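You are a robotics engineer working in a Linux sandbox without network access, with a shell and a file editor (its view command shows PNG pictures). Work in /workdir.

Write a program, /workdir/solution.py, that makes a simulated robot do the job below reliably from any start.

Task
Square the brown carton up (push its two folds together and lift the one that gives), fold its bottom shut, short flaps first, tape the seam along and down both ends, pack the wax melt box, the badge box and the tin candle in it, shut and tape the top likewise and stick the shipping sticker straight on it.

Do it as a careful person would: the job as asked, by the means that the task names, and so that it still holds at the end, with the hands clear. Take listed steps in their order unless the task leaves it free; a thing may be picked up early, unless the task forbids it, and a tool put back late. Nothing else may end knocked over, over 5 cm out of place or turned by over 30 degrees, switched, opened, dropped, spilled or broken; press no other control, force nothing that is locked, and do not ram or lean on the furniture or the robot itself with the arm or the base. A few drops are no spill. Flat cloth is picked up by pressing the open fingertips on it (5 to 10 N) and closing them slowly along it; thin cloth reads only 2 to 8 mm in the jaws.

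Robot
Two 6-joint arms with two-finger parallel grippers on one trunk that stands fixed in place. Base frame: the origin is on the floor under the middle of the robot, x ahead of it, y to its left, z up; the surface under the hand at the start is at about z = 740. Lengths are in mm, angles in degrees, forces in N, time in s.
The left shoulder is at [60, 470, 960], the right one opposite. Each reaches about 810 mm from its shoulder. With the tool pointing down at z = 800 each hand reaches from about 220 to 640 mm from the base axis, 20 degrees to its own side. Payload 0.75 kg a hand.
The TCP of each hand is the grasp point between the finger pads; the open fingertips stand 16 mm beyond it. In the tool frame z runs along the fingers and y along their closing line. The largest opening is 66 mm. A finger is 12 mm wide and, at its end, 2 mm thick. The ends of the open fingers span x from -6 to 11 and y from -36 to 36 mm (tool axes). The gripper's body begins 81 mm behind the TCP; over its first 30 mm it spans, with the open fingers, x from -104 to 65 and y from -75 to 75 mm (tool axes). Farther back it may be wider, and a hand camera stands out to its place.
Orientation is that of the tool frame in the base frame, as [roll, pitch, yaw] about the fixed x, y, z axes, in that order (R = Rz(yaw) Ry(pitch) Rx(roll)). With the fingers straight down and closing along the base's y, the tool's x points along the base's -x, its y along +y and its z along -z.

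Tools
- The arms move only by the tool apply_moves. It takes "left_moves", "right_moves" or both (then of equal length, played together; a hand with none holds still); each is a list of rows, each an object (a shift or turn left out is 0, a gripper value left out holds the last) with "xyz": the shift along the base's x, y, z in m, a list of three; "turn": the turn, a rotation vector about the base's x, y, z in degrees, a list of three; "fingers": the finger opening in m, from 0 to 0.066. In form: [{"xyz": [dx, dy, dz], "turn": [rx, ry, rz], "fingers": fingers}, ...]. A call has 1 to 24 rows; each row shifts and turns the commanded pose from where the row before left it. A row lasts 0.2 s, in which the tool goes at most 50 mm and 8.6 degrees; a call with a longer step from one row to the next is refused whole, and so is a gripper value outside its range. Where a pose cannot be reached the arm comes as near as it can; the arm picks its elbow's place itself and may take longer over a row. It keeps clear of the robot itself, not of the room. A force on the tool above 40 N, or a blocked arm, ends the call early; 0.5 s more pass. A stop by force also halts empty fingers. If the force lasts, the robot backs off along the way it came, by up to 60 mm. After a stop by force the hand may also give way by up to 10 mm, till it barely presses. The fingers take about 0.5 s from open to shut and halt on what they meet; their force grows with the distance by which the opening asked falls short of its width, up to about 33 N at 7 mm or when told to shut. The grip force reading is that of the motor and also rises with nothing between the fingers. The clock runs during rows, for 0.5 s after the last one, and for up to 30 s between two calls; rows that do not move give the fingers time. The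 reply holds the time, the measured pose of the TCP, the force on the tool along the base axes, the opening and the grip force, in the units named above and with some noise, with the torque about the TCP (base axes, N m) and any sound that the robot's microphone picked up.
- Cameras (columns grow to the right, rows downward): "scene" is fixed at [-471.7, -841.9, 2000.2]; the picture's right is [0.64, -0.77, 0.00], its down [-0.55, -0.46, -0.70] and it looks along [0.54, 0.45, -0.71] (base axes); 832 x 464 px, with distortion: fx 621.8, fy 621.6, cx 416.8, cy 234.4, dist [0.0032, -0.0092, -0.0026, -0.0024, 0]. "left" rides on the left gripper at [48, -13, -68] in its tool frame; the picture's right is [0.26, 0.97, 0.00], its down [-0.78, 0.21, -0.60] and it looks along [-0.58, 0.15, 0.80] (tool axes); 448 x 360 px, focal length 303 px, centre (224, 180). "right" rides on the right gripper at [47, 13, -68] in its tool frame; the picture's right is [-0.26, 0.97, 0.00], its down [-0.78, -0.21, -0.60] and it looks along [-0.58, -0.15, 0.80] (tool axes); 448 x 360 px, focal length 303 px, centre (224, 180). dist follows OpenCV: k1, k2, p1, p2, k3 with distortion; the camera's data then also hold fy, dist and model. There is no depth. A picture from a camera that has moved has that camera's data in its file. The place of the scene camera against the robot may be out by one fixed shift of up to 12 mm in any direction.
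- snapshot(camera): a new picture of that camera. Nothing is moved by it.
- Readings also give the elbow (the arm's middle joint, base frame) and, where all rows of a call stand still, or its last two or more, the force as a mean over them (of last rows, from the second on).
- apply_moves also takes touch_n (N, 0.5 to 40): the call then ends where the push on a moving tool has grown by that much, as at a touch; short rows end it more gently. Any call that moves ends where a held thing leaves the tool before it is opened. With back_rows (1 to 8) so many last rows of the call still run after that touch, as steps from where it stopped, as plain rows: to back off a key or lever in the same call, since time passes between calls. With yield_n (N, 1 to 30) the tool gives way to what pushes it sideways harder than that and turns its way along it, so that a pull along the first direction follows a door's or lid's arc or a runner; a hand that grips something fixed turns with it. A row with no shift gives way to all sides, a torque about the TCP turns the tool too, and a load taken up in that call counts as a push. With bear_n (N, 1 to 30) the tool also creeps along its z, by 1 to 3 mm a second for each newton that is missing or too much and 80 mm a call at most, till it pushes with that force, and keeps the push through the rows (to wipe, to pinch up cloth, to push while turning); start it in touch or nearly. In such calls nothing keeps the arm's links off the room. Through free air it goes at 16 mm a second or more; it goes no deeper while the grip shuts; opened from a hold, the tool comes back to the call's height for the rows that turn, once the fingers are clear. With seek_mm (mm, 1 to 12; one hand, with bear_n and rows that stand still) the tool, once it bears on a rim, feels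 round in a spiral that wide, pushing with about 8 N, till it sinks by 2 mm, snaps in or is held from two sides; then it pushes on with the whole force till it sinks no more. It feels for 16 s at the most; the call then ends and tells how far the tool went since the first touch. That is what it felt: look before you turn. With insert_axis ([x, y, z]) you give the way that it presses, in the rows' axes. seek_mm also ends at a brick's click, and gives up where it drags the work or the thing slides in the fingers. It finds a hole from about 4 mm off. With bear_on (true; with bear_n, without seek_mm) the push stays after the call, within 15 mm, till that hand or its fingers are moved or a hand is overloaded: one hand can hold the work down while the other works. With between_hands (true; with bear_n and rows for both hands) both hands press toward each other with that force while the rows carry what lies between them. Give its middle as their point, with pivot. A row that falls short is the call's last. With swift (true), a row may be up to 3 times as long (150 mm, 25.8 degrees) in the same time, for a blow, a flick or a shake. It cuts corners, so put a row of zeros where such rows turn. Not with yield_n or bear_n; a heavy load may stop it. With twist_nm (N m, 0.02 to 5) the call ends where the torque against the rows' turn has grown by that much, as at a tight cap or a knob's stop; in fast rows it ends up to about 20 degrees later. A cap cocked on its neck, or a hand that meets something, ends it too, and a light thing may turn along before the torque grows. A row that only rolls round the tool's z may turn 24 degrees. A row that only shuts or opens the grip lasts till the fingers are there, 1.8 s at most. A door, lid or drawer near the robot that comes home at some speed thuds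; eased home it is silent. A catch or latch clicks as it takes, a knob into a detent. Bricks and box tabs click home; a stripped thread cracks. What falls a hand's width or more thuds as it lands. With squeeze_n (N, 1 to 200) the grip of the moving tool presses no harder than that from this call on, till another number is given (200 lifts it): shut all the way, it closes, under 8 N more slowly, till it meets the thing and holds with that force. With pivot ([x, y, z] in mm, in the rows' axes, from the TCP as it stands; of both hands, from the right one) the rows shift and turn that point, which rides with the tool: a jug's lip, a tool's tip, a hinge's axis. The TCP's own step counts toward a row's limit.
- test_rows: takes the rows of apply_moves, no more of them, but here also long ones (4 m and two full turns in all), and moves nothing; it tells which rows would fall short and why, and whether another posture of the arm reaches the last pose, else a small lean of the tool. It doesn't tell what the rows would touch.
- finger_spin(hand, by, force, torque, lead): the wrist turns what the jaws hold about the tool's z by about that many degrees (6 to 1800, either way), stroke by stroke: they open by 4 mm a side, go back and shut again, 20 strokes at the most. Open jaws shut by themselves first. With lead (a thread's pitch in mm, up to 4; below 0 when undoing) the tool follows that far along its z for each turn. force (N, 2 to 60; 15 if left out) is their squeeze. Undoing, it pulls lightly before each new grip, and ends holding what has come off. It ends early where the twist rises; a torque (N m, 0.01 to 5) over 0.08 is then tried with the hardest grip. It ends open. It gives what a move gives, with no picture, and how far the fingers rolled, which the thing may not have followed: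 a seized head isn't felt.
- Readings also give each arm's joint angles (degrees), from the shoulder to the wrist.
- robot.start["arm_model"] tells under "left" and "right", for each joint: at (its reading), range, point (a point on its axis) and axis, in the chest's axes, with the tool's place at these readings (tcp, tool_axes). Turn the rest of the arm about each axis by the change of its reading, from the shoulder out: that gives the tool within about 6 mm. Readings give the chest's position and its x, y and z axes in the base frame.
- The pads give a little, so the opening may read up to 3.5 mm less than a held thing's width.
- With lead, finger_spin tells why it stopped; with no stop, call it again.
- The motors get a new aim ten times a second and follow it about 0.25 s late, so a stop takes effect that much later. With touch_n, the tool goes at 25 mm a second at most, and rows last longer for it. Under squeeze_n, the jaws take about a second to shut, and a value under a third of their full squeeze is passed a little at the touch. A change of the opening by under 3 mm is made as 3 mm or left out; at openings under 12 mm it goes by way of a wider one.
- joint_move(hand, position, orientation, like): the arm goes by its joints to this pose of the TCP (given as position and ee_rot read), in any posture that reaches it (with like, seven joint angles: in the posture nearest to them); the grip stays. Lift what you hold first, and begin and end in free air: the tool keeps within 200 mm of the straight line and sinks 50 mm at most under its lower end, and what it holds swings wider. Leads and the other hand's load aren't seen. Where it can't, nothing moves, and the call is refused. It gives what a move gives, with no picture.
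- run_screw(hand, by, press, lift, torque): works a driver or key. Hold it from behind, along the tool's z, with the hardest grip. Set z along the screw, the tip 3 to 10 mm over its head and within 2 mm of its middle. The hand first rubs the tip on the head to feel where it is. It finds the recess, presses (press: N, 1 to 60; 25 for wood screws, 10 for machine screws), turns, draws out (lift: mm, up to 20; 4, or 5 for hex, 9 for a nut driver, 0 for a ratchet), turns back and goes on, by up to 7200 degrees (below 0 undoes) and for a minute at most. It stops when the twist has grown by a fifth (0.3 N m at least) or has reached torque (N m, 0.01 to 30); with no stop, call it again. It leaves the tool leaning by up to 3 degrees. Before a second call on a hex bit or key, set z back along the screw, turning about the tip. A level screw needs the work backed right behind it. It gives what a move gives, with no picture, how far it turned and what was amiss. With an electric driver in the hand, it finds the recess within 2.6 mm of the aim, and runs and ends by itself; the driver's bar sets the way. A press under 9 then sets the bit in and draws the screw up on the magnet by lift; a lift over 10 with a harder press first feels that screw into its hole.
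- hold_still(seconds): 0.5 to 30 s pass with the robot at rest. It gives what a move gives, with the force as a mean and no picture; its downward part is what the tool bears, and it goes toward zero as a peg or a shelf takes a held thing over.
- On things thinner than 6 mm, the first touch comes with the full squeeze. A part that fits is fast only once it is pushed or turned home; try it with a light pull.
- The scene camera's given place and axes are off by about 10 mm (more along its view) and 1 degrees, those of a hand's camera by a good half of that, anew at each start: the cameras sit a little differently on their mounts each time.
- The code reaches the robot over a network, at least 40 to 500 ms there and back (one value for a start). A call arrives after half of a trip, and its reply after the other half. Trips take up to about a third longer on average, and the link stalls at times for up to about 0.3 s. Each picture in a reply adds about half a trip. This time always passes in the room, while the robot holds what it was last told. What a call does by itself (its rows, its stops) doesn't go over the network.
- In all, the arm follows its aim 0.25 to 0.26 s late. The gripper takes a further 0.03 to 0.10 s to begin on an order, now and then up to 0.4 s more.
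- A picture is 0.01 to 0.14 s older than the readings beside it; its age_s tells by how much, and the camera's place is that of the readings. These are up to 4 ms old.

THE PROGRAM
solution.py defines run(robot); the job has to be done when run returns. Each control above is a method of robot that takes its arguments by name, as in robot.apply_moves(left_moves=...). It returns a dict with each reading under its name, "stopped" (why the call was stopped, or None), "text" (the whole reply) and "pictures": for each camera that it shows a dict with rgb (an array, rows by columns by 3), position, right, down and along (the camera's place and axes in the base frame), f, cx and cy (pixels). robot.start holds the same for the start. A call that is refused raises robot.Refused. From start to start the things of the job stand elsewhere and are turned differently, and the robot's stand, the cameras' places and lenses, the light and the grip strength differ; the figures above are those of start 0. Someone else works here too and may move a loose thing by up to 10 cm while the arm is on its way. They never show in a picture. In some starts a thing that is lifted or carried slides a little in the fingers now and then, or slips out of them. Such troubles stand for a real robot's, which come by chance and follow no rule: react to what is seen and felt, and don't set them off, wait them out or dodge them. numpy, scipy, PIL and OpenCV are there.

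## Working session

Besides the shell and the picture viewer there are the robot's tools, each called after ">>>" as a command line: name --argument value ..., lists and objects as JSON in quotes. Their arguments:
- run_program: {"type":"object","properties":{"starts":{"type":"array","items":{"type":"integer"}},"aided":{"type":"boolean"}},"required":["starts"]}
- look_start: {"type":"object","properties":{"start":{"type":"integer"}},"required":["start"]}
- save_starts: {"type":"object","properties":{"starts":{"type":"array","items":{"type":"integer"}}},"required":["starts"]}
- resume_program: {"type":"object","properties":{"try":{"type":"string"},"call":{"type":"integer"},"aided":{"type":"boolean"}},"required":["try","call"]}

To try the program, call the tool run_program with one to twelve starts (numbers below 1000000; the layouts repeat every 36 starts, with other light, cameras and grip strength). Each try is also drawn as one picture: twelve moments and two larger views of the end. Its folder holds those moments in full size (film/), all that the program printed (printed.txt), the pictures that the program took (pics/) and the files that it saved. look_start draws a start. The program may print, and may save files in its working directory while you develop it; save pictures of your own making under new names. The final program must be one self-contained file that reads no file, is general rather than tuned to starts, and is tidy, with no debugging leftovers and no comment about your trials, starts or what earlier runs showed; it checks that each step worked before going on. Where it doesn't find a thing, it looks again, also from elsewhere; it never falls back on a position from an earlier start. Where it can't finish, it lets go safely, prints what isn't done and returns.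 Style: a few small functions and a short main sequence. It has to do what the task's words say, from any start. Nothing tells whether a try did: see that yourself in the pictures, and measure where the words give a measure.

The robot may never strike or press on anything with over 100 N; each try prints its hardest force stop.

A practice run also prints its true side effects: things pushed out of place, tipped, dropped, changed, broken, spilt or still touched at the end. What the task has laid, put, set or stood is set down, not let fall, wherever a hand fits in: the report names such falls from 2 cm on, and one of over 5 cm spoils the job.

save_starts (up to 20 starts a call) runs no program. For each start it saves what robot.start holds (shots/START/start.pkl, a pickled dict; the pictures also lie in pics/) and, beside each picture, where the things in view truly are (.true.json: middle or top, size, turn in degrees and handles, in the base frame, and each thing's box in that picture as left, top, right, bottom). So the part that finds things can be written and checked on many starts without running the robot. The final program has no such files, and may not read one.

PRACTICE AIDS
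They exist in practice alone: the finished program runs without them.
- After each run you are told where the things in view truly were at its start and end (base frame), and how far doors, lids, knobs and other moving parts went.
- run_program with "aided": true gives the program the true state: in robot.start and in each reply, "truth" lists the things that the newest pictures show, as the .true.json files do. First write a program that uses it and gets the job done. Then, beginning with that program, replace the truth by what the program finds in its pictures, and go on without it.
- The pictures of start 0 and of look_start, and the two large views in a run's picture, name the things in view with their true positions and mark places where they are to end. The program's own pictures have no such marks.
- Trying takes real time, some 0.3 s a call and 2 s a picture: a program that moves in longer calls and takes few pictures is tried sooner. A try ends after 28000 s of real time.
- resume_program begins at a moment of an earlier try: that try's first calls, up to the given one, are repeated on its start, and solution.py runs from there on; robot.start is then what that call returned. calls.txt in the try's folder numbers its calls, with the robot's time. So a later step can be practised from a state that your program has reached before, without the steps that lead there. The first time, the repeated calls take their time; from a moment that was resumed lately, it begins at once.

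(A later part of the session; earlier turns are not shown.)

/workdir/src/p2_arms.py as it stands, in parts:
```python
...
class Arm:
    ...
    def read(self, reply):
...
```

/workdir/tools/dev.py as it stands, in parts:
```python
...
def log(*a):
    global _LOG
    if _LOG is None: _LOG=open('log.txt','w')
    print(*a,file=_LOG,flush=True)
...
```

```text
truly, at the start (base frame, mm): brown carton middle [420.0, -110.0, 742.0], turned -67.0 degrees; wax melt box middle [483.0, 145.0, 756.0], turned -74.0 degrees; brown carton inside top [379.0, -128.0, 818.0], turned -67.0 degrees; badge box middle [383.0, 142.0, 754.0], turned -103.0 degrees; tin candle middle [537.0, 324.0, 758.0], turned 15.0 degrees; shipping sticker middle [630.0, 154.0, 815.0], turned -74.0 degrees; brown carton left bottom flap middle [330.0, -116.0, 748.0], turned to 0.0 degrees (shut 90.0, open 0.0); brown carton left wall middle [408.0, -82.0, 748.0], turned to 2.0 degrees (shut 90.0, open 0.0); brown carton front bottom flap middle [338.0, -145.0, 742.0], turned to 0.0 degrees (shut 90.0, open 0.0); brown carton left top flap middle [486.0, -49.0, 748.0], turned to 0.0 degrees (shut 90.0, open 0.0); brown carton front top flap middle [501.0, -75.0, 742.0], turned to 0.0 degrees (shut 90.0, open 0.0); brown carton back bottom flap middle [397.0, -283.0, 751.0], turned to 0.0 degrees (shut 90.0, open 0.0); brown carton back wall middle [479.0, -248.0, 751.0], turned to 178.0 degrees (shut 90.0, open 0.0); brown carton right bottom flap middle [413.0, -309.0, 744.0], turned to -0.0 degrees (shut 90.0, open 0.0); brown carton right wall middle [491.0, -276.0, 744.0], turned to 2.0 degrees (shut 90.0, open 0.0); brown carton back top flap middle [560.0, -213.0, 751.0], turned to 0.0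 degrees (shut 90.0, open 0.0)
truly, at the end (base frame, mm): brown carton middle [332.0, -204.0, 742.0], turned -59.0 degrees; wax melt box middle [456.0, 199.0, 756.0], turned -74.0 degrees; brown carton inside top [294.0, -228.0, 818.0], turned -59.0 degrees; badge box middle [371.0, 184.0, 754.0], turned 2.0 degrees; tin candle middle [537.0, 324.0, 758.0], turned 15.0 degrees; shipping sticker middle [630.0, 154.0, 815.0], turned -74.0 degrees; brown carton back bottom flap middle [335.0, -379.0, 751.0], turned to 0.0 degrees (shut 90.0, open 0.0); brown carton back wall middle [411.0, -332.0, 751.0], turned to 178.0 degrees (shut 90.0, open 0.0); brown carton right wall middle [426.0, -358.0, 744.0], turned to 2.0 degrees (shut 90.0, open 0.0); brown carton back top flap middle [486.0, -286.0, 751.0], turned to 0.0 degrees (shut 90.0, open 0.0); brown carton front bottom flap middle [257.0, -251.0, 742.0], turned to 0.0 degrees (shut 90.0, open 0.0); brown carton left bottom flap middle [244.0, -223.0, 748.0], turned to 0.0 degrees (shut 90.0, open 0.0); brown carton left wall middle [317.0, -179.0, 748.0], turned to 2.0 degrees (shut 90.0, open 0.0); red tape gun middle [424.0, -644.0, 769.0], turned 8.0 degrees; brown carton front top flap middle [408.0, -158.0, 742.0], turned to 0.0 degrees (shut 90.0, open 0.0); brown carton left top flap middle [389.0, -134.0, 748.0], turned to 0.0 degrees (shut 90.0, open 0.0)
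truly, parts that move: brown carton left bottom flap turns from 90 (shut) to 0 (open) degrees: 0 at the start, 0 to 0 on the way, 0 at the end; brown carton left wall turns from 90 (shut) to 0 (open) degrees: 2 at the start, 2 to 2 on the way, 2 at the end; brown carton front bottom flap turns from 90 (shut) to 0 (open) degrees: 0 at the start, 0 to 0 on the way, 0 at the end; brown carton left top flap turns from 90 (shut) to 0 (open) degrees: 0 at the start, 0 to 0 on the way, 0 at the end; brown carton front top flap turns from 90 (shut) to 0 (open) degrees: 0 at the start, 0 to 0 on the way, 0 at the end; brown carton back bottom flap turns from 90 (shut) to 0 (open) degrees: 0 at the start, 0 to 0 on the way, 0 at the end; brown carton back wall turns from 90 (shut) to 0 (open) degrees: 178 at the start, 178 to 178 on the way, 178 at the end; brown carton right bottom flap turns from 90 (shut) to 0 (open) degrees: -0 at the start, -0 to -0 on the way, -0 at the end
FAILED erect

start 23: the program ran to its end; ended at 1636 s after 803 calls; force stops 0; side effects: none; picture: runs/094_start23/film.png
truly, at the start (base frame, mm): brown carton middle [501.0, -135.0, 742.0], turned -82.0 degrees; wax melt box middle [490.0, 60.0, 756.0], turned 85.0 degrees; brown carton inside top [456.0, -141.0, 818.0], turned -82.0 degrees; badge box middle [408.0, 235.0, 754.0], turned -7.0 degrees; tin candle middle [350.0, 97.0, 758.0], turned -48.0 degrees; shipping sticker middle [594.0, 94.0, 815.0], turned -93.0 degrees; brown carton left bottom flap middle [412.0, -117.0, 748.0], turned to 0.0 degrees (shut 90.0, open 0.0); brown carton front bottom flap middle [413.0, -147.0, 742.0], turned to 0.0 degrees (shut 90.0, open 0.0); brown carton back bottom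 flap middle [433.0, -295.0, 751.0], turned to 0.0 degrees (shut 90.0, open 0.0); brown carton left wall middle [497.0, -105.0, 748.0], turned to 2.0 degrees (shut 90.0, open 0.0); brown carton right bottom flap middle [441.0, -325.0, 744.0], turned to -0.0 degrees (shut 90.0, open 0.0); brown carton back wall middle [521.0, -283.0, 751.0], turned to 178.0 degrees (shut 90.0, open 0.0); brown carton right wall middle [525.0, -313.0, 744.0], turned to 2.0 degrees (shut 90.0, open 0.0); brown carton left top flap middle [581.0, -93.0, 748.0], turned to 0.0 degrees (shut 90.0, open 0.0); brown carton front top flap middle [589.0, -123.0, 742.0], turned to 0.0 degrees (shut 90.0, open 0.0)
truly, at the end (base frame, mm): brown carton middle [377.0, -191.0, 792.0], turned 179.0 degrees; shipping sticker middle [391.0, -81.0, 845.0], turned -91.0 degrees; red tape gun middle [518.0, -558.0, 769.0], turned 2.0 degrees; brown carton back top flap middle [376.0, -75.0, 843.0], turned to 90.3 degrees (shut 90.0, open 0.0); brown carton back wall middle [377.0, -37.0, 792.0], turned to 91.2 degrees (shut 90.0, open 0.0); brown carton right top flap middle [308.0, -112.0, 839.0], turned to 90.0 degrees (shut 90.0, open 0.0); brown carton front top flap middle [378.0, -153.0, 843.0], turned to 90.2 degrees (shut 90.0, open 0.0); brown carton left top flap middle [446.0, -116.0, 839.0], turned to 90.0 degrees (shut 90.0, open 0.0); brown carton right wall middle [270.0, -112.0, 792.0], turned to 88.8 degrees (shut 90.0, open 0.0); brown carton left wall middle [484.0, -116.0, 792.0], turned to 88.8 degrees (shut 90.0, open 0.0)
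truly, parts that move: brown carton left bottom flap turns from 90 (shut) to 0 (open) degrees: 0 at the start, 0 to 145.2 on the way, 89.7 at the end; brown carton front bottom flap turns from 90 (shut) to 0 (open) degrees: 0 at the start, -1.7 to 90.3 on the way, 90 at the end; brown carton back bottom flap turns from 90 (shut) to 0 (open) degrees: 0 at the start, -8.8 to 90.3 on the way, 90 at the end; brown carton left wall turns from 90 (shut) to 0 (open) degrees: 2 at the start, 2 to 132 on the way, 88.8 at the end; brown carton right bottom flap turns from 90 (shut) to 0 (open) degrees: -0 at the start, -0 to 146.1 on the way, 89.7 at the end; brown carton back wall turns from 90 (shut) to 0 (open) degrees: 178 at the start, 48 to 178 on the way, 91.2 at the end; brown carton right wall turns from 90 (shut) to 0 (open) degrees: 2 at the start, 2 to 132 on the way, 88.8 at the end; brown carton left top flap turns from 90 (shut) to 0 (open) degrees: 0 at the start, 0 to 141 on the way, 90 at the end

start 34: the program ran to its end; ended at 1262 s after 821 calls; force stops 0; side effects: none; picture: runs/094_start34/film.png
truly, at the start (base frame, mm): wax melt box middle [346.0, 175.0, 756.0], turned -127.0 degrees; brown carton inside top [371.0, -219.0, 818.0], turned -76.0 degrees; badge box middle [502.0, 0.0, 754.0], turned -100.0 degrees; tin candle middle [406.0, 11.0, 758.0], turned -114.0 degrees; shipping sticker middle [613.0, 97.0, 815.0], turned -113.0 degrees; brown carton left bottom flap middle [325.0, -200.0, 748.0], turned to 0.0 degrees (shut 90.0, open 0.0); brown carton left wall middle [407.0, -179.0, 748.0], turned to 2.0 degrees (shut 90.0, open 0.0); brown carton front bottom flap middle [328.0, -230.0, 742.0], turned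 to 0.0 degrees (shut 90.0, open 0.0); brown carton left top flap middle [490.0, -159.0, 748.0], turned to 0.0 degrees (shut 90.0, open 0.0); brown carton front top flap middle [501.0, -187.0, 742.0], turned to 0.0 degrees (shut 90.0, open 0.0); brown carton back bottom flap middle [364.0, -375.0, 751.0], turned to 0.0 degrees (shut 90.0, open 0.0); brown carton back wall middle [450.0, -354.0, 751.0], turned to 178.0 degrees (shut 90.0, open 0.0); brown carton right bottom flap middle [375.0, -404.0, 744.0], turned to -0.0 degrees (shut 90.0, open 0.0); brown carton right wall middle [458.0, -384.0, 744.0], turned to 2.0 degrees (shut 90.0, open 0.0); brown carton back top flap middle [537.0, -333.0, 751.0], turned to 0.0 degrees (shut 90.0, open 0.0); brown carton right top flap middle [540.0, -363.0, 744.0], turned to -0.0 degrees (shut 90.0, open 0.0)
truly, at the end (base frame, mm): brown carton middle [373.0, -184.0, 792.0], turned 177.0 degrees; shipping sticker middle [391.0, -81.0, 845.0], turned -96.0 degrees; red tape gun middle [556.0, -589.0, 769.0], turned -7.0 degrees; brown carton back top flap middle [375.0, -68.0, 843.0], turned to 90.3 degrees (shut 90.0, open 0.0); brown carton back wall middle [377.0, -30.0, 792.0], turned to 91.3 degrees (shut 90.0, open 0.0); brown carton right top flap middle [306.0, -103.0, 839.0], turned to 90.0 degrees (shut 90.0, open 0.0); brown carton left top flap middle [443.0, -111.0, 839.0], turned to 90.0 degrees (shut 90.0, open 0.0); brown carton front top flap middle [374.0, -146.0, 843.0], turned to 90.2 degrees (shut 90.0, open 0.0); brown carton right wall middle [268.0, -102.0, 792.0], turned to 88.7 degrees (shut 90.0, open 0.0); label feeder middle [637.0, 87.0, 777.0], turned -113.0 degrees; brown carton left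 wall middle [481.0, -112.0, 792.0], turned to 88.7 degrees (shut 90.0, open 0.0)
truly, parts that move: brown carton left bottom flap turns from 90 (shut) to 0 (open) degrees: 0 at the start, 0 to 145 on the way, 89.7 at the end; brown carton left wall turns from 90 (shut) to 0 (open) degrees: 2 at the start, 2 to 132.8 on the way, 88.7 at the end; brown carton front bottom flap turns from 90 (shut) to 0 (open) degrees: 0 at the start, 0 to 90.3 on the way, 90 at the end; brown carton left top flap turns from 90 (shut) to 0 (open) degrees: 0 at the start, 0 to 142.1 on the way, 90 at the end; brown carton front top flap turns from 90 (shut) to 0 (open) degrees: 0 at the start, -70.6 to 90.3 on the way, 90.2 at the end; brown carton back bottom flap turns from 90 (shut) to 0 (open) degrees: 0 at the start, -8.6 to 90.3 on the way, 90 at the end; brown carton back wall turns from 90 (shut) to 0 (open) degrees: 178 at the start, 47.2 to 178 on the way, 91.3 at the end; brown carton right bottom flap turns from 90 (shut) to 0 (open) degrees: -0 at the start, -0 to 146.3 on the way, 89.7 at the end
```

```bash
cd /workdir; for s in 1 2 15 9 23 34 4 6 7 10 11 12; do echo "-- $s: $(grep -E 'TROUBLE|EXCEPTION|taped|==== (end|FAIL|CAP)' runs/094_start$s/log.txt | sed 's/  ## //; s/TROUBLE //' | cut -c1-48 | uniq -c | tr -s ' ' | tr '\n' ';' | cut -c1-900)"; done
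```

```text
-- 1:  3 taped False; 1 a move was stopped: stopped in row 22 (right han; 7 taped False; 1 a move was stopped: stopped in row 5 (right hand; 1 a move was stopped: stopped in row 22 (right han; 1 ==== FAILED Traceback (most recent call last):;
-- 2:  6 the fold did not give; 1 ==== FAILED Traceback (most recent call last):;
-- 15:  1 the left hand has no proper hold; 6 repeated tries did not work; 1 ==== FAILED Traceback (most recent call last):;
-- 9:  3 repeated tries did not work; 3 taped False; 1 taped True; 1 taped False; 1 taped True; 1 ==== end call 1208 real 3037 sim 1726.7;
-- 23:  1 taped False; 1 taped True; 1 a flap is jammed; 1 taped False; 1 taped True; 1 ==== end call 802 real 2700 sim 1634.2;
-- 34:  1 taped False; 1 taped True; 1 a move was stopped: stopped in row 24 (left hand; 1 taped False; 1 a move was stopped: stopped in row 4 (right hand; 1 taped True; 1 a move was stopped: stopped in row 4 (left hand); 1 ==== end call 821 real 2186 sim 1261.4;
-- 4:  1 taped False; 1 taped True; 2 taped False; 1 taped True; 1 ==== end call 762 real 2211 sim 1318.5;
-- 6:  1 taped False; 1 taped True; 1 taped False; 1 taped True; 1 ==== end call 721 real 2179 sim 1236.5;
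-- 7:  1 a move was stopped: stopped in row 7 (left hand); 1 taped False; 1 taped True; 1 taped False; 1 taped True; 1 ==== end call 775 real 2048 sim 1221.7;
-- 10:  1 taped False; 1 taped True; 2 taped False; 1 taped True; 1 ==== end call 766 real 2110 sim 1209.3;
-- 11:  1 taped False; 1 taped True; 1 taped False; 1 taped True; 1 ==== end call 766 real 2138 sim 1282.7;
-- 12:  1 taped False; 1 taped True; 1 a move was stopped: stopped in row 5 (left hand); 1 taped False; 1 taped True; 1 ==== end call 734 real 1894 sim 1136.1;
```

```bash
cd /workdir; for d in runs/094_start*; do echo -n "${d#runs/094_start}: "; grep -E '## .*see_carton lying' $d/log.txt | awk '$8<20{printf "%d,%d,%d | ", $5,$6,$7}' | cut -c1-250; echo; done | grep -v '^$'; W=170 tools/st 094_start15 erect 'slide_flat|##' | cut -c1-130 | head -24
```

```text
1: 375,-285,-89 | 
10: 373,-272,-88 | 
11: 377,-275,-89 | 
12: 379,-274,-90 | 
15: 365,-266,-82 | 381,-265,-48 | 376,-272,-54 | 376,-272,-54 | 376,-272,-55 | 375,-273,-55 | 377,-270,-55 | 376,-271,-57 | 375,-271,-57 | 376,-271,-57 | 375,-270,-57 | 373,-272,-57 | 374,-272,-57 | 373,-272,-57 | 373,-273,-58 | 374,-270,-58 | 372,-271,-
2: 379,-279,-89 | 397,-218,-94 | 376,-278,-89 | 378,-270,-90 | 376,-273,-90 | 374,-275,-90 | 
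23: 378,-279,-90 | 
34: 382,-281,-86 | 
4: 369,-275,-89 | 
6: 377,-278,-89 | 
7: 369,-279,-88 | 
9: 379,-285,-57 | 374,-281,-58 | 373,-284,-67 | 372,-283,-67 | 371,-283,-67 | 370,-284,-67 | 369,-283,-68 | 369,-283,-68 | 370,-284,-68 | 368,-284,-68 | 369,-284,-68 | 369,-284,-69 | 374,-290,-78 | 373,-291,-78 | 372,-289,-78 | 371,-289,-78 | 369,-290,-
[104] slide_flat r 443.9 -211.9 758.9 e 0.1 0.4 2.9 F 1 1 2 P 0 0 0  op 65.7 q 34 37 92 0 51 10
[111] slide_flat r 357.7 -309.8 750.8 e 2.7 0.2 -1.1 F 3 2 2 P 0 0 -13  op 66.0 q 29 22 123 0 35 28
[112] slide_flat r 355.9 -310.8 831.0 e 0.9 -0.8 0.5 F 0 -1 -1 P 0 0 0  op 65.7 q 29 10 121 0 50 28
## [118] see_carton lying 365.1 -266.5 -82.7 1.8 flaps 0 0 0 0 q 0.19 | true 378.5 -263.2 746.2 az -47.7 uz -0.00 vz 0.00 th 2 ft=
## [118] see_carton lying 381.6 -265.3 -48.1 0.8 flaps 0 0 0 0 q 0.96 | true 378.5 -263.2 746.2 az -47.7 uz -0.00 vz 0.00 th 2 ft=
[123] slide_flat r 388.6 -298.9 756.6 e 1.9 2.0 0.6 F 0 0 1 P 0 0 0  op 65.7 q 28 25 116 0 40 -15
[131] slide_flat r 356.0 -315.1 750.9 e 1.0 -5.1 -0.0 F 4 1 3 P 0 0 -13  op 65.7 q 28 21 124 0 34 27
[132] slide_flat r 354.7 -313.1 827.2 e -0.3 -3.1 -0.9 F 0 0 -2 P 0 0 0  op 65.7 q 28 10 122 0 49 27
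## [138] see_carton lying 376.1 -272.8 -54.8 0.9 flaps 0 0 0 0 q 0.97 | true 373.1 -270.6 746.5 az -54.5 uz 0.00 vz -0.00 th 2 ft=
[143] slide_flat r 378.5 -307.7 757.3 e 1.5 1.2 1.3 F 0 1 1 P 0 0 0  op 65.7 q 27 23 119 0 39 -9
[151] slide_flat r 357.1 -314.1 750.9 e 2.1 -4.1 0.2 F 3 0 2 P 0 0 -13  op 65.7 q 28 22 124 -1 35 28
[152] slide_flat r 356.3 -311.9 829.5 e 1.3 -1.9 1.2 F -1 0 -2 P 0 0 0  op 65.7 q 29 10 121 0 50 28
## [158] see_carton lying 376.4 -272.5 -54.8 0.7 flaps 0 0 0 0 q 0.98 | true 373.1 -270.4 746.5 az -54.5 uz 0.00 vz 0.00 th 2 ft=0
[163] slide_flat r 377.6 -307.2 757.7 e 0.3 1.3 1.7 F 1 0 1 P 0 0 0  op 65.7 q 28 23 119 0 38 -9
[170] slide_flat r 355.8 -313.5 750.7 e 0.8 -3.5 0.1 F 3 0 4 P 0 0 -13  op 65.7 q 28 22 124 0 35 28
[171] slide_flat r 354.1 -311.4 825.0 e -0.9 -1.4 -2.9 F 1 0 -2 P 0 0 0  op 65.7 q 29 11 122 0 49 28
## [177] see_carton lying 376.4 -272.5 -55.2 0.8 flaps 0 0 0 0 q 0.98 | true 373.1 -270.2 746.5 az -54.9 uz 0.00 vz -0.00 th 2 ft=
[182] slide_flat r 376.6 -308.8 756.9 e -0.5 -0.3 0.9 F 1 0 1 P 0 0 0  op 65.7 q 27 23 119 0 38 -8
[189] slide_flat r 356.9 -313.7 750.7 e 1.9 -3.7 0.0 F 2 -1 7 P 0 0 -13  op 65.3 q 28 22 124 0 35 27
[190] slide_flat r 353.0 -310.9 829.2 e -2.0 -0.9 1.2 F -1 -1 -2 P 0 0 0  op 65.7 q 29 10 122 0 49 28
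## TROUBLE repeated tries did not work
## [200] see_carton lying 375.6 -273.6 -55.3 0.4 flaps 0 0 0 0 q 0.93 | true 373.3 -270.0 746.5 az -54.8 uz 0.00 vz -0.00 th 2 ft=
[205] slide_flat r 375.3 -308.7 756.9 e -0.9 1.0 0.9 F 0 0 1 P 0 0 0  op 65.7 q 27 23 119 0 38 -8
[213] slide_flat r 356.4 -312.1 751.0 e 1.4 -2.1 0.4 F 0 -3 7 P 0 0 -13  op 65.3 q 29 22 124 -1 35 28
```

```bash
cd /workdir; W=170 tools/st 094_start2 erect 'square_up|seat_on|##' | cut -c1-150 | head -70
```

```text
## [116] see_carton lying 379.6 -279.0 -89.7 1.9 flaps 0 0 0 0 q 0.96 | true 375.2 -269.1 746.3 az -90.9 uz -0.00 vz 0.00 th 2 ft=0 fb=0 rt=0 rb=0 bt=
[123] seat_on_folds l 377.7 -86.9 751.4 e -1.0 -1.9 1.4 F -2 3 1 P 0 0 0  op 0.0 q 54 56 61 -152 -42 38
[123] seat_on_folds r 380.2 -474.6 749.7 e -0.3 -1.6 -0.3 F 0 -1 1 P 0 0 0  op 0.0 q -16 26 124 37 49 -46
[141] seat_on_folds l 382.1 -96.9 747.5 e 3.3 1.1 2.2 F -4 10 3 P 0 -3 0  op 0.0 q 55 58 58 -153 -42 40
[141] seat_on_folds r 381.4 -462.2 746.0 e 1.0 -2.2 0.4 F 2 -6 -1 P 0 3 0  op 0.0 q -14 27 124 40 47 -47
[142] seat_on_folds l 382.5 -97.4 746.3 e 3.7 0.6 2.6 F -4 10 3 P 0 -3 0  op 0.0 q 55 58 57 -154 -43 40
[142] seat_on_folds r 382.0 -463.0 745.8 e 1.6 -3.0 0.5 F 3 -7 0 P 0 3 0  op 0.0 q -14 27 124 39 47 -46
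[143] seat_on_folds l 383.1 -97.9 746.3 e 4.3 0.1 3.4 F -6 11 5 P 0 -3 0  op 0.0 q 55 58 57 -154 -43 40
[143] seat_on_folds r 381.4 -463.5 744.8 e 1.0 -3.5 -0.4 F 3 -8 -1 P 0 3 0  op 0.0 q -14 27 124 40 47 -47
[144] seat_on_folds l 382.9 -96.7 743.8 e 4.1 1.3 1.6 F -3 11 3 P 0 -3 0  op 0.0 q 55 59 57 -153 -43 40
[144] seat_on_folds r 381.6 -462.9 745.9 e 1.2 -2.9 0.1 F 2 -6 0 P 0 3 0  op 0.0 q -14 27 124 39 47 -46
[145] seat_on_folds l 389.4 -96.0 744.5 e 6.5 0.7 2.3 F -4 28 4 P 0 -19 0  op 0.0 q 54 59 56 -152 -43 40
[145] seat_on_folds r 384.5 -461.6 746.4 e 2.9 1.3 0.7 F -2 -22 1 P 0 19 0  op 0.0 q -14 27 124 41 47 -47
[146] square_up r 386.0 -461.3 758.5 e 4.4 0.9 2.3 F 0 -22 -2 P 0 20 -2  op 0.0 q -14 25 124 40 49 -45
[146] square_up l 389.7 -96.1 744.6 e 6.8 0.6 2.4 F -2 26 3 P 0 -20 0  op 0.0 q 54 59 56 -152 -44 40
[147] square_up r 386.4 -460.7 768.7 e 4.8 -0.4 2.2 F 2 -22 -1 P 0 19 -3  op 0.0 q -14 23 124 39 50 -44
[147] square_up l 389.9 -96.2 744.5 e 6.9 0.5 2.3 F -1 23 1 P 0 -19 0  op 0.0 q 54 59 56 -152 -43 40
[148] square_up r 385.5 -459.8 783.5 e 3.9 -2.5 1.7 F 2 -18 0 P 0 17 -4  op 0.0 q -14 21 124 38 52 -42
[148] square_up l 390.2 -96.2 744.4 e 7.3 0.5 2.2 F -1 20 2 P 0 -17 -1  op 0.0 q 54 59 56 -152 -43 39
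[149] square_up r 383.9 -456.5 803.6 e 2.3 -4.9 1.4 F 0 -17 0 P 0 15 -5  op 0.0 q -14 17 124 36 54 -38
[149] square_up l 390.4 -95.9 744.3 e 7.5 0.8 2.1 F -2 18 4 P 0 -15 -3  op 0.0 q 54 59 56 -152 -43 39
[150] square_up r 384.9 -452.1 823.7 e 3.4 -7.8 1.2 F -1 -18 2 P 0 12 -5  op 0.0 q -13 14 124 34 56 -35
[150] square_up l 390.7 -95.8 744.3 e 7.7 0.9 2.1 F 5 10 1 P 0 -12 -3  op 0.0 q 54 59 57 -151 -43 38
[151] square_up r 385.0 -446.0 844.6 e 3.5 -11.0 1.8 F -1 -19 3 P 0 11 -6  op 0.0 q -12 10 124 33 59 -31
[151] square_up l 390.5 -95.4 744.2 e 7.6 1.3 2.1 F 3 10 2 P 0 -11 -3  op 0.0 q 53 58 60 -147 -39 34
## TROUBLE the fold did not give
## [168] see_carton lying 397.4 -218.1 -94.0 15.1 flaps 0 0 0 0 q 0.94 | true 393.8 -210.1 763.3 az -94.9 uz -0.00 vz -0.00 th 15 fb=1 rt=1 rb=1 bt=-1
## [189] see_carton lying 376.8 -278.9 -89.8 3.8 flaps 0 0 0 0 q 0.95 | true 371.8 -269.7 747.0 az -90.9 uz -0.00 vz -0.00 th 2 ft=0 fb=0 rt=1 rb=0 bt
[196] seat_on_folds l 375.3 -85.8 751.3 e -0.9 -0.7 1.3 F -2 2 1 P 0 0 0  op 0.0 q 54 55 63 -152 -42 38
[196] seat_on_folds r 377.3 -474.1 751.3 e -0.1 -1.1 1.3 F 1 0 1 P 0 0 0  op 0.0 q -16 26 124 38 48 -46
[212] seat_on_folds l 376.9 -97.1 746.5 e 0.7 0.9 1.2 F -4 11 3 P 0 -3 0  op 0.0 q 55 58 58 -154 -44 41
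[212] seat_on_folds r 379.9 -462.6 746.1 e 2.6 -2.5 0.7 F 2 -5 -1 P 0 3 0  op 0.0 q -14 27 125 40 47 -47
[213] seat_on_folds l 377.2 -97.6 746.3 e 1.1 0.5 1.9 F -4 12 4 P 0 -3 0  op 0.0 q 55 58 58 -154 -44 41
[213] seat_on_folds r 378.7 -462.4 745.3 e 1.3 -2.4 0.5 F 2 -6 -1 P 0 3 0  op 0.0 q -14 27 125 40 47 -47
[214] seat_on_folds l 376.1 -98.1 746.4 e -0.0 -0.1 2.8 F -3 10 4 P 0 -3 0  op 0.0 q 55 58 58 -154 -43 41
[214] seat_on_folds r 379.8 -462.6 744.7 e 2.4 -2.5 -0.1 F 2 -6 -2 P 0 3 0  op 0.0 q -14 27 125 40 47 -47
[215] seat_on_folds l 376.3 -97.2 743.7 e 0.1 0.9 0.9 F -4 11 3 P 0 -3 0  op 0.0 q 55 58 58 -153 -43 40
[215] seat_on_folds r 379.4 -461.7 745.2 e 2.1 -1.7 -0.1 F 2 -7 -1 P 0 3 0  op 0.0 q -14 27 125 40 47 -47
[216] seat_on_folds l 380.6 -97.0 744.9 e 4.4 0.2 2.0 F 1 22 -2 P 0 -19 0  op 0.0 q 54 58 58 -152 -43 41
[216] seat_on_folds r 383.1 -460.8 746.8 e 3.7 0.9 1.5 F -4 -22 3 P 0 19 0  op 0.0 q -14 27 124 41 47 -48
[217] square_up r 387.0 -460.4 760.0 e 7.6 0.6 4.3 F 2 -23 1 P 0 20 -2  op 0.0 q -15 25 124 41 48 -47
[217] square_up l 381.3 -98.0 745.8 e 5.0 -0.8 2.9 F 4 19 -1 P 0 -20 0  op 0.0 q 54 58 58 -152 -43 40
[218] square_up r 386.9 -458.8 771.4 e 7.5 0.6 5.3 F 2 -21 2 P 0 19 -3  op 0.0 q -14 23 125 40 50 -45
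[218] square_up l 381.0 -98.6 745.4 e 4.7 -1.4 2.6 F 5 15 -2 P 0 -19 0  op 0.0 q 54 58 58 -151 -42 40
[219] square_up r 386.3 -453.8 786.9 e 6.9 2.3 5.4 F 2 -18 3 P 0 17 -4  op 0.0 q -14 20 125 39 52 -42
[219] square_up l 381.1 -98.5 745.4 e 4.9 -1.3 2.6 F 5 13 -2 P 0 -17 -1  op 0.0 q 54 58 58 -151 -42 40
[220] square_up r 384.8 -444.1 806.5 e 5.5 4.5 5.6 F 3 -13 4 P 0 15 -5  op 0.0 q -12 16 125 38 53 -39
[220] square_up l 379.8 -97.8 745.0 e 3.5 -0.6 2.2 F 5 9 -2 P 0 -15 -3  op 0.0 q 55 58 58 -152 -42 40
[221] square_up r 383.0 -433.2 824.3 e 3.6 4.7 5.5 F 2 -11 5 P 0 12 -5  op 0.0 q -10 13 125 36 55 -34
[221] square_up l 379.8 -97.6 745.0 e 3.5 -0.4 2.2 F 3 8 -3 P 0 -12 -3  op 0.0 q 55 58 58 -152 -42 39
[222] square_up r 381.8 -419.8 840.0 e 2.5 5.4 4.8 F 1 -9 4 P 0 11 -6  op 0.0 q -8 11 125 36 57 -31
[222] square_up l 379.0 -98.4 744.0 e 2.7 -1.3 1.2 F 3 7 1 P 0 -11 -3  op 0.0 q 54 57 62 -147 -38 34
[223] square_up r 378.2 -397.4 852.9 e -1.1 13.1 3.3 F 0 -3 1 P 0 9 -7  op 0.0 q -4 9 125 35 58 -27
[223] square_up l 367.6 -106.7 744.7 e -8.6 -9.6 1.8 F 3 0 -3 P 0 -9 -3  op 0.0 q 55 57 63 -142 -36 30
[224] square_up r 375.1 -380.5 859.2 e -4.0 11.6 0.0 F 0 -2 -1 P 0 8 -7  op 0.0 q -1 8 125 35 58 -23
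[224] square_up l 365.2 -108.2 744.4 e -11.1 -11.0 1.5 F 2 -1 -1 P 0 -8 -3  op 0.0 q 55 56 66 -136 -34 24
[225] square_up r 375.0 -363.3 864.9 e -4.1 9.8 -0.8 F 2 -2 -1 P 0 7 -8  op 0.0 q 2 7 124 35 58 -20
[225] square_up l 365.3 -108.2 744.5 e -11.0 -11.0 1.7 F 2 -2 -2 P 0 -7 -3  op 0.0 q 54 56 68 -129 -32 16
## TROUBLE the fold did not give
## [242] see_carton lying 371.1 -154.5 -90.0 32.5 flaps 0 0 0 0 q 0.90 | true 369.1 -145.7 783.5 az -90.6 uz -0.00 vz 0.00 th 32 rt=1 rb=1 bt=-1 bb=0 
## [263] see_carton lying 378.7 -270.3 -90.6 3.5 flaps 0 0 0 0 q 0.98 | true 373.9 -259.7 749.3 az -91.4 uz -0.00 vz 0.00 th 4 ft=0 fb=0 rt=1 rb=0 bt=
[270] seat_on_folds l 380.7 -79.4 749.5 e -0.1 -3.0 -0.5 F -3 4 2 P 0 0 0  op 0.0 q 53 55 63 -151 -42 35
[270] seat_on_folds r 377.0 -464.9 750.6 e 0.4 -0.5 0.6 F 1 0 0 P 0 0 0  op 0.0 q -15 26 125 39 47 -46
[290] seat_on_folds l 380.7 -93.6 752.0 e 0.1 -4.1 6.8 F -3 6 2 P 0 -3 0  op 0.0 q 54 57 59 -152 -43 37
[290] seat_on_folds r 377.4 -448.1 745.5 e 0.7 3.3 0.0 F 2 -3 -1 P 0 3 0  op 0.0 q -12 26 126 42 46 -46
[291] seat_on_folds l 385.4 -88.2 746.5 e 4.8 1.3 6.0 F -4 10 3 P 0 -3 0  op 0.0 q 54 57 60 -152 -42 37
[291] seat_on_folds r 377.8 -452.6 745.5 e 1.0 -1.2 0.1 F 1 -6 -2 P 0 3 0  op 0.0 q -13 26 126 41 46 -47
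[292] seat_on_folds l 382.7 -88.4 743.8 e 2.1 1.0 4.2 F -4 8 2 P 0 -3 0  op 0.0 q 54 57 60 -152 -42 36
[292] seat_on_folds r 378.7 -452.8 745.9 e 1.9 -1.3 0.5 F 1 -5 -2 P 0 3 0  op 0.0 q -13 26 126 41 46 -46
[293] seat_on_folds l 383.0 -89.8 746.2 e 2.4 -0.3 5.6 F -4 8 4 P 0 -3 0  op 0.0 q 54 57 59 -152 -43 37
```

```bash
cd /workdir; W=170 tools/st 094_start2 erect 'touch_table l' | cut -c1-90 | head -24; echo; W=170 tools/st 093_start2 erect '(touch_table|seat_on_folds|square_up) l' | cut -c1-90 | head -26;  W=170 tools/st 094_start2 erect 'square_up|seat_on|##' | cut -c1-130 | sed -n '72,200p' | grep -E '##'
```

```text
[124] touch_table l 380.2 -89.4 752.5 e 1.4 -4.4 3.5 F -1 0 0 P 0 0 0  op 0.0 q 54 56 61 -
[125] touch_table l 380.3 -89.4 752.4 e 1.6 -4.4 4.4 F -1 3 0 P 0 0 0  op 0.0 q 54 56 61 -
[126] touch_table l 380.5 -89.1 751.5 e 1.8 -4.1 4.5 F -2 3 1 P 0 0 0  op 0.0 q 54 56 61 -
[127] touch_table l 380.6 -89.2 751.3 e 1.8 -4.2 5.3 F -2 1 2 P 0 0 0  op 0.0 q 54 56 61 -
[128] touch_table l 381.0 -89.8 751.0 e 2.3 -4.8 6.0 F 0 1 1 P 0 0 0  op 0.0 q 54 56 61 -1
[129] touch_table l 380.9 -89.3 749.4 e 2.1 -4.3 5.4 F -1 2 1 P 0 0 0  op 0.0 q 54 56 61 -
[130] touch_table l 381.0 -89.5 749.4 e 2.2 -4.5 6.4 F -2 1 2 P 0 0 0  op 0.0 q 54 56 61 -
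[131] touch_table l 380.6 -89.6 747.4 e 1.9 -4.6 5.4 F -1 1 3 P 0 0 0  op 0.0 q 54 56 61 -
[132] touch_table l 380.9 -89.1 746.3 e 2.2 -4.1 5.3 F -1 1 2 P 0 0 0  op 0.0 q 54 56 61 -
[133] touch_table l 380.6 -88.9 744.5 e 1.8 -3.9 4.5 F -2 2 1 P 0 0 0  op 0.0 q 54 57 61 -
[134] touch_table l 380.6 -89.4 744.1 e 1.8 -4.4 5.1 F -1 1 0 P 0 0 0  op 0.0 q 54 57 61 -
[135] touch_table l 380.6 -89.3 743.8 e 1.8 -4.4 5.8 F -2 4 3 P 0 0 0  op 0.0 q 54 57 61 -
[136] touch_table l 380.9 -89.8 743.9 e 2.2 -4.8 6.9 F 0 3 2 P 0 0 0  op 0.0 q 54 57 61 -1
[137] touch_table l 380.9 -89.9 743.8 e 2.2 -4.9 7.8 F -4 6 6 P 0 0 0  op 0.0 q 54 57 61 -
[138] touch_table l 381.0 -89.9 743.8 e 2.3 -4.9 8.8 F -4 6 6 P 0 0 0  op 0.0 q 54 57 61 -
[139] touch_table l 381.2 -89.9 743.3 e 2.5 -4.9 9.3 F -5 8 6 P 0 0 0  op 0.0 q 54 57 61 -
[140] touch_table l 381.3 -90.0 743.4 e 2.6 -5.0 10.4 F -5 9 9 P 0 0 0  op 0.0 q 54 57 61 
[197] touch_table l 376.2 -86.9 751.0 e 0.1 -1.8 2.0 F -1 3 0 P 0 0 0  op 0.0 q 54 55 63 -
[198] touch_table l 376.5 -87.2 750.5 e 0.4 -2.2 2.5 F -1 1 2 P 0 0 0  op 0.0 q 54 55 63 -
[199] touch_table l 375.9 -86.4 747.7 e -0.2 -1.4 0.7 F -2 4 1 P 0 0 0  op 0.0 q 54 56 63 
[200] touch_table l 375.8 -86.4 747.2 e -0.3 -1.4 1.2 F -3 3 2 P 0 0 0  op 0.0 q 54 56 63 
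[201] touch_table l 375.8 -86.5 745.9 e -0.3 -1.5 0.9 F -3 4 2 P 0 0 0  op 0.0 q 54 56 62 
[202] touch_table l 376.6 -87.3 745.0 e 0.5 -2.3 1.0 F -3 4 1 P 0 0 0  op 0.0 q 54 56 62 -
[203] touch_table l 377.0 -87.6 745.3 e 0.9 -2.5 2.3 F -2 3 1 P 0 0 0  op 0.0 q 54 56 62 -

[127] seat_on_folds l 378.9 -82.9 750.6 e -0.7 0.3 0.6 F -3 5 0 P 0 0 0  op 0.0 q 54 56 62
[128] touch_table l 382.0 -87.3 752.8 e 2.4 -4.2 3.8 F 0 1 0 P 0 0 0  op 0.0 q 54 56 62 -1
[129] touch_table l 381.9 -87.3 752.6 e 2.3 -4.2 4.6 F 0 0 1 P 0 0 0  op 0.0 q 54 56 62 -1
[130] touch_table l 381.7 -87.1 751.1 e 2.1 -4.0 4.1 F -2 3 2 P 0 0 0  op 0.0 q 54 56 62 -
[131] touch_table l 381.7 -87.0 750.8 e 2.1 -3.9 4.8 F -1 2 0 P 0 0 0  op 0.0 q 54 56 62 -
[132] touch_table l 381.6 -86.9 749.7 e 2.0 -3.8 4.7 F 0 2 2 P 0 0 0  op 0.0 q 54 56 62 -1
[133] touch_table l 381.5 -86.9 749.3 e 1.9 -3.7 5.3 F -1 2 0 P 0 0 0  op 0.0 q 54 56 62 -
[134] touch_table l 381.6 -86.9 749.2 e 2.0 -3.8 6.2 F -1 1 2 P 0 0 0  op 0.0 q 54 56 62 -
[135] touch_table l 381.6 -86.7 747.8 e 2.0 -3.5 5.8 F -1 2 0 P 0 0 0  op 0.0 q 54 56 62 -
[136] touch_table l 381.7 -86.7 746.4 e 2.1 -3.5 5.4 F -2 1 0 P 0 0 0  op 0.0 q 54 56 62 -
[137] touch_table l 381.5 -86.4 744.5 e 1.9 -3.3 4.5 F -3 5 5 P 0 0 0  op 0.0 q 54 57 62 -
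[138] touch_table l 381.7 -86.8 744.5 e 2.1 -3.6 5.5 F -2 3 4 P 0 0 0  op 0.0 q 54 57 62 -
[139] touch_table l 381.8 -87.0 744.5 e 2.2 -3.9 6.5 F -2 3 4 P 0 0 0  op 0.0 q 54 57 62 -
[140] touch_table l 381.4 -87.2 744.7 e 1.8 -4.1 7.7 F -4 6 7 P 0 0 0  op 0.0 q 54 57 62 -
[141] touch_table l 381.5 -87.3 744.6 e 1.9 -4.2 8.6 F -4 7 6 P 0 0 0  op 0.0 q 54 57 62 -
[142] touch_table l 381.5 -87.4 744.6 e 1.9 -4.3 9.6 F -4 9 9 P 0 0 0  op 0.0 q 54 57 62 -
[143] seat_on_folds l 380.1 -98.0 747.8 e 0.5 -1.9 1.3 F -3 8 1 P 0 -3 0  op 0.0 q 54 58 5
[144] seat_on_folds l 379.0 -98.5 747.7 e -0.6 -2.3 2.1 F -4 9 2 P 0 -3 0  op 0.0 q 54 58 
[145] seat_on_folds l 378.6 -98.2 747.7 e -1.0 -2.1 2.9 F -4 8 4 P 0 -3 0  op 0.0 q 54 58 
[146] seat_on_folds l 378.9 -98.6 747.7 e -0.7 -2.5 3.7 F -3 8 4 P 0 -3 0  op 0.0 q 55 58 
[147] seat_on_folds l 380.0 -99.5 748.0 e 1.1 -0.9 4.0 F -3 28 4 P 0 -19 0  op 0.0 q 54 59
[148] square_up l 380.1 -100.3 748.2 e 1.2 -1.6 4.2 F -4 28 3 P 0 -20 0  op 0.0 q 54 59 57
[149] square_up l 380.1 -100.5 748.2 e 1.2 -1.8 4.2 F 0 22 2 P 0 -19 0  op 0.0 q 54 59 57 
[150] square_up l 380.6 -101.2 747.8 e 1.7 -2.5 3.9 F -1 18 4 P 0 -17 -1  op 0.0 q 54 59 5
[151] square_up l 380.6 -100.9 747.5 e 1.7 -2.3 3.5 F 2 16 4 P 0 -15 -3  op 0.0 q 54 59 57
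[152] square_up l 380.0 -100.6 745.4 e 1.2 -2.0 1.4 F 4 6 0 P 0 -12 -3  op 0.0 q 54 59 57 
## TROUBLE the fold did not give
## [319] see_carton lying 374.5 -165.5 -89.1 28.0 flaps 0 0 0 0 q 0.87 | true 371.6 -157.0 779.5 az -89.9 uz 0.00 vz 0.00 th 28 rt
## [339] see_carton lying 376.7 -273.8 -90.7 4.6 flaps 0 0 0 0 q 0.98 | true 371.8 -264.0 749.3 az -91.7 uz -0.00 vz 0.00 th 4 ft=
## TROUBLE the fold did not give
## [391] see_carton lying 361.0 -152.9 -87.8 29.9 flaps 0 0 0 0 q 0.83 | true 358.5 -142.8 780.7 az -88.5 uz 0.00 vz -0.00 th 30 r
## [412] see_carton lying 374.6 -275.5 -90.1 4.7 flaps 0 0 0 0 q 0.96 | true 370.0 -265.8 749.3 az -91.0 uz -0.00 vz 0.00 th 4 ft=
## TROUBLE the fold did not give
## TROUBLE the fold did not give
```

```bash
cd /workdir; cat > tools/sqs.py <<'EOF'
import sys,glob,re
for d in sorted(sum([glob.glob(f'/workdir/runs/{r}_start*') for r in sys.argv[1:]],[])):
    L=open(d+'/log.txt').read().split('\n'); tab={}; seq={'l':[],'r':[]}; sk=None
    def flush(tag):
        global seq
        if seq['r']:
            print(d.split('/')[-1].replace('_start','_').ljust(7),'sk',sk,'Lz',' '.join('%.1f'%(z-tab.get('l',0)) for z,e in seq['l'][:11]),'| Ley',' '.join('%d'%e for z,e in seq['l'][:11]),'| Rey',' '.join('%d'%e for z,e in seq['r'][:9]),tag)
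        seq={'l':[],'r':[]}
    for l in L:
        w=l.split()
        if len(w)>8 and w[1]=='touch_table': tab[w[2]]=float(w[5])
        if len(w)>8 and w[1]=='square_up' and not(w[2]=='l' and float(w[5])>800): seq[w[2]].append((float(w[5]),float(w[8])))
        if 'TROUBLE' in l: flush('FAIL')
        if 'see_carton lying' in l:
            flush('-> '+w[7]); sk=w[7]
EOF
python3 tools/sqs.py 094 093 | cut -c1-170
```

```text
093_0   sk 1.5 Lz 3.1 2.3 2.4 2.0 0.6 0.4 0.4 0.7 0.7 0.7 0.8 | Ley -1 -2 -1 -2 -1 -1 -1 -1 -2 -2 -2 | Rey 0 0 0 0 1 1 1 2 3 -> 90.6
093_1   sk 0.8 Lz 3.5 3.4 2.6 2.4 0.2 0.1 0.1 0.2 0.3 0.3 0.3 | Ley 0 0 0 0 1 1 1 1 1 0 1 | Rey 0 0 0 0 1 1 3 2 1 -> 92.7
093_10  sk 2.1 Lz 2.9 2.8 2.7 2.3 2.1 1.9 1.6 1.5 0.7 0.5 0.2 | Ley -1 -1 -1 -1 -1 0 -1 -2 -2 -2 -2 | Rey 0 0 0 1 1 3 5 5 4 -> 93.2
093_11  sk 1.9 Lz 3.0 3.3 3.4 2.5 2.2 2.1 1.6 1.5 1.0 0.8 0.7 | Ley 0 -1 -1 0 0 0 0 0 -1 -1 0 | Rey -1 0 0 1 2 2 3 2 1 -> 91.9
093_15  sk 1.0 Lz 2.2 2.5 2.9 2.1 2.3 1.8 1.2 0.8 0.9 0.3 0.1 | Ley 0 -1 -1 -1 -1 -1 -1 -1 -2 -2 -2 | Rey 0 0 0 1 0 2 2 3 3 -> 89.8
093_2   sk 3.0 Lz 3.6 3.6 3.2 2.9 0.8 0.7 0.8 0.8 0.6 0.8 0.9 | Ley -1 -1 -2 -2 -2 -1 -1 -1 -1 -1 -1 | Rey -1 0 -1 0 2 3 3 3 3 -> 95.1
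093_20  sk 2.1 Lz 2.8 2.9 2.8 2.6 2.2 1.8 1.5 1.2 0.9 0.6 0.3 | Ley 0 0 0 0 0 0 0 0 0 0 0 | Rey 0 0 1 1 1 1 2 2 3 -> 90.9
093_34  sk 1.3 Lz 2.5 2.5 2.4 2.2 0.2 0.3 0.3 0.3 0.4 0.4 0.4 | Ley 0 0 0 0 0 0 0 0 0 0 0 | Rey 1 1 1 2 2 3 5 4 3 -> 92.3
093_4   sk 1.0 Lz 3.6 3.8 3.3 3.0 2.8 0.7 0.7 0.8 0.9 0.9 1.0 | Ley 0 1 1 2 2 2 2 2 1 1 1 | Rey 2 1 1 2 1 3 4 4 3 -> 91.5
093_6   sk 1.8 Lz 0.4 0.6 0.3 0.2 0.0 0.3 0.3 0.4 0.4 0.5 0.6 | Ley -2 -2 -3 -3 -3 -3 -3 -2 -3 -3 -3 | Rey 0 0 0 0 1 4 3 4 3 -> 92.6
093_7   sk 2.5 Lz 2.4 2.5 2.5 1.5 0.0 0.0 0.0 0.2 0.2 0.3 0.3 | Ley -1 -2 -2 -2 -2 -2 -2 -2 -2 -2 -2 | Rey 0 0 0 0 0 2 2 2 2 -> 93.1
093_9   sk 2.0 Lz 3.3 3.4 3.7 2.8 2.5 0.4 0.4 0.4 0.3 0.3 0.4 | Ley 0 0 0 0 0 0 0 0 0 0 0 | Rey 0 0 0 1 0 1 1 2 2 -> 92.8
094_1   sk 0.4 Lz 2.6 2.6 2.4 2.3 1.0 0.4 0.3 0.4 0.4 0.7 1.0 | Ley 0 0 0 0 0 0 0 0 0 0 0 | Rey 0 0 0 1 2 2 2 3 2 -> 85.8
094_10  sk 2.1 Lz 2.9 2.7 2.6 2.3 2.2 0.2 0.2 0.5 0.2 0.3 0.5 | Ley -1 -1 -1 -1 -1 -1 -1 -1 -1 -1 -1 | Rey -1 0 0 1 0 2 3 4 3 -> 89.6
094_11  sk 1.4 Lz 3.0 4.1 4.0 3.5 2.5 2.2 1.7 2.2 1.1 0.6 0.3 | Ley 0 -1 -1 -1 -1 -1 -2 -3 -3 -3 -3 | Rey -1 0 0 1 1 2 2 2 3 -> 89.4
094_12  sk 1.7 Lz 0.8 0.8 0.5 0.4 0.3 0.5 0.6 0.5 0.5 0.6 0.7 | Ley -1 -1 -2 -2 -2 -2 -2 -2 -2 -2 -2 | Rey 0 0 0 0 1 2 2 3 3 -> 89.6
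094_2   sk 1.9 Lz 1.2 1.1 1.0 0.9 0.9 0.8 | Ley 0 0 0 0 0 1 | Rey 0 0 -2 -4 -7 -11 FAIL
094_2   sk 3.8 Lz 2.5 2.1 2.1 1.7 1.7 0.7 1.4 1.1 1.2 | Ley 0 -1 -1 0 0 -1 -9 -11 -11 | Rey 0 0 2 4 4 5 13 11 9 FAIL
094_2   sk 3.5 Lz 3.4 3.4 3.0 2.6 1.1 1.0 0.9 0.7 | Ley 0 -1 -1 -1 -1 -1 -12 -11 | Rey 0 1 2 4 6 6 12 10 FAIL
094_2   sk 4.6 Lz 4.6 5.0 5.3 4.9 3.7 2.9 2.1 1.7 1.0 | Ley 0 0 -1 -1 -1 -1 -11 -10 -7 | Rey 0 0 1 3 4 5 12 10 7 FAIL
094_2   sk 4.7 Lz 3.7 3.8 3.6 3.5 2.8 2.5 2.0 1.7 1.5 | Ley 0 0 0 1 1 1 -7 -7 -5 | Rey 0 0 1 3 3 3 14 11 10 FAIL
094_23  sk 1.0 Lz 0.2 0.5 0.2 0.1 0.1 0.1 0.1 0.1 0.5 0.3 0.5 | Ley -1 -2 -2 -3 -3 -2 -3 -2 -3 -2 -2 | Rey 0 -1 0 0 1 1 2 3 2 -> 86.4
094_34  sk 1.6 Lz 2.4 2.6 2.3 2.2 2.1 1.7 1.5 1.2 0.9 0.6 0.5 | Ley -1 -2 -2 -1 -1 -1 -1 -1 -1 -1 -1 | Rey 0 0 0 2 2 3 3 4 4 -> 88.6
094_4   sk 3.6 Lz 3.1 3.1 2.9 2.7 1.8 0.4 0.4 0.8 0.6 0.9 0.9 | Ley -2 -2 -2 -1 -1 -1 -1 -1 -1 0 0 | Rey 0 0 0 0 2 3 2 4 3 -> 89.7
094_6   sk 1.9 Lz 0.9 1.1 1.2 1.0 0.7 0.3 0.5 0.6 0.3 0.4 0.3 | Ley 0 0 0 0 0 0 0 0 0 0 0 | Rey 0 0 0 1 0 0 2 3 2 -> 87.2
094_7   sk 3.1 Lz 2.5 2.5 2.3 2.4 1.9 0.1 0.1 0.4 0.1 0.2 0.4 | Ley 0 0 0 0 0 0 0 0 0 0 0 | Rey 0 0 0 1 1 3 2 3 3 -> 89.7
094_9   sk 2.3 Lz 3.1 3.2 3.0 2.8 2.6 0.4 0.4 0.4 0.4 0.4 0.6 | Ley 0 0 0 0 0 0 0 0 0 0 0 | Rey 0 0 1 2 2 3 4 4 3 -> 88.4
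```

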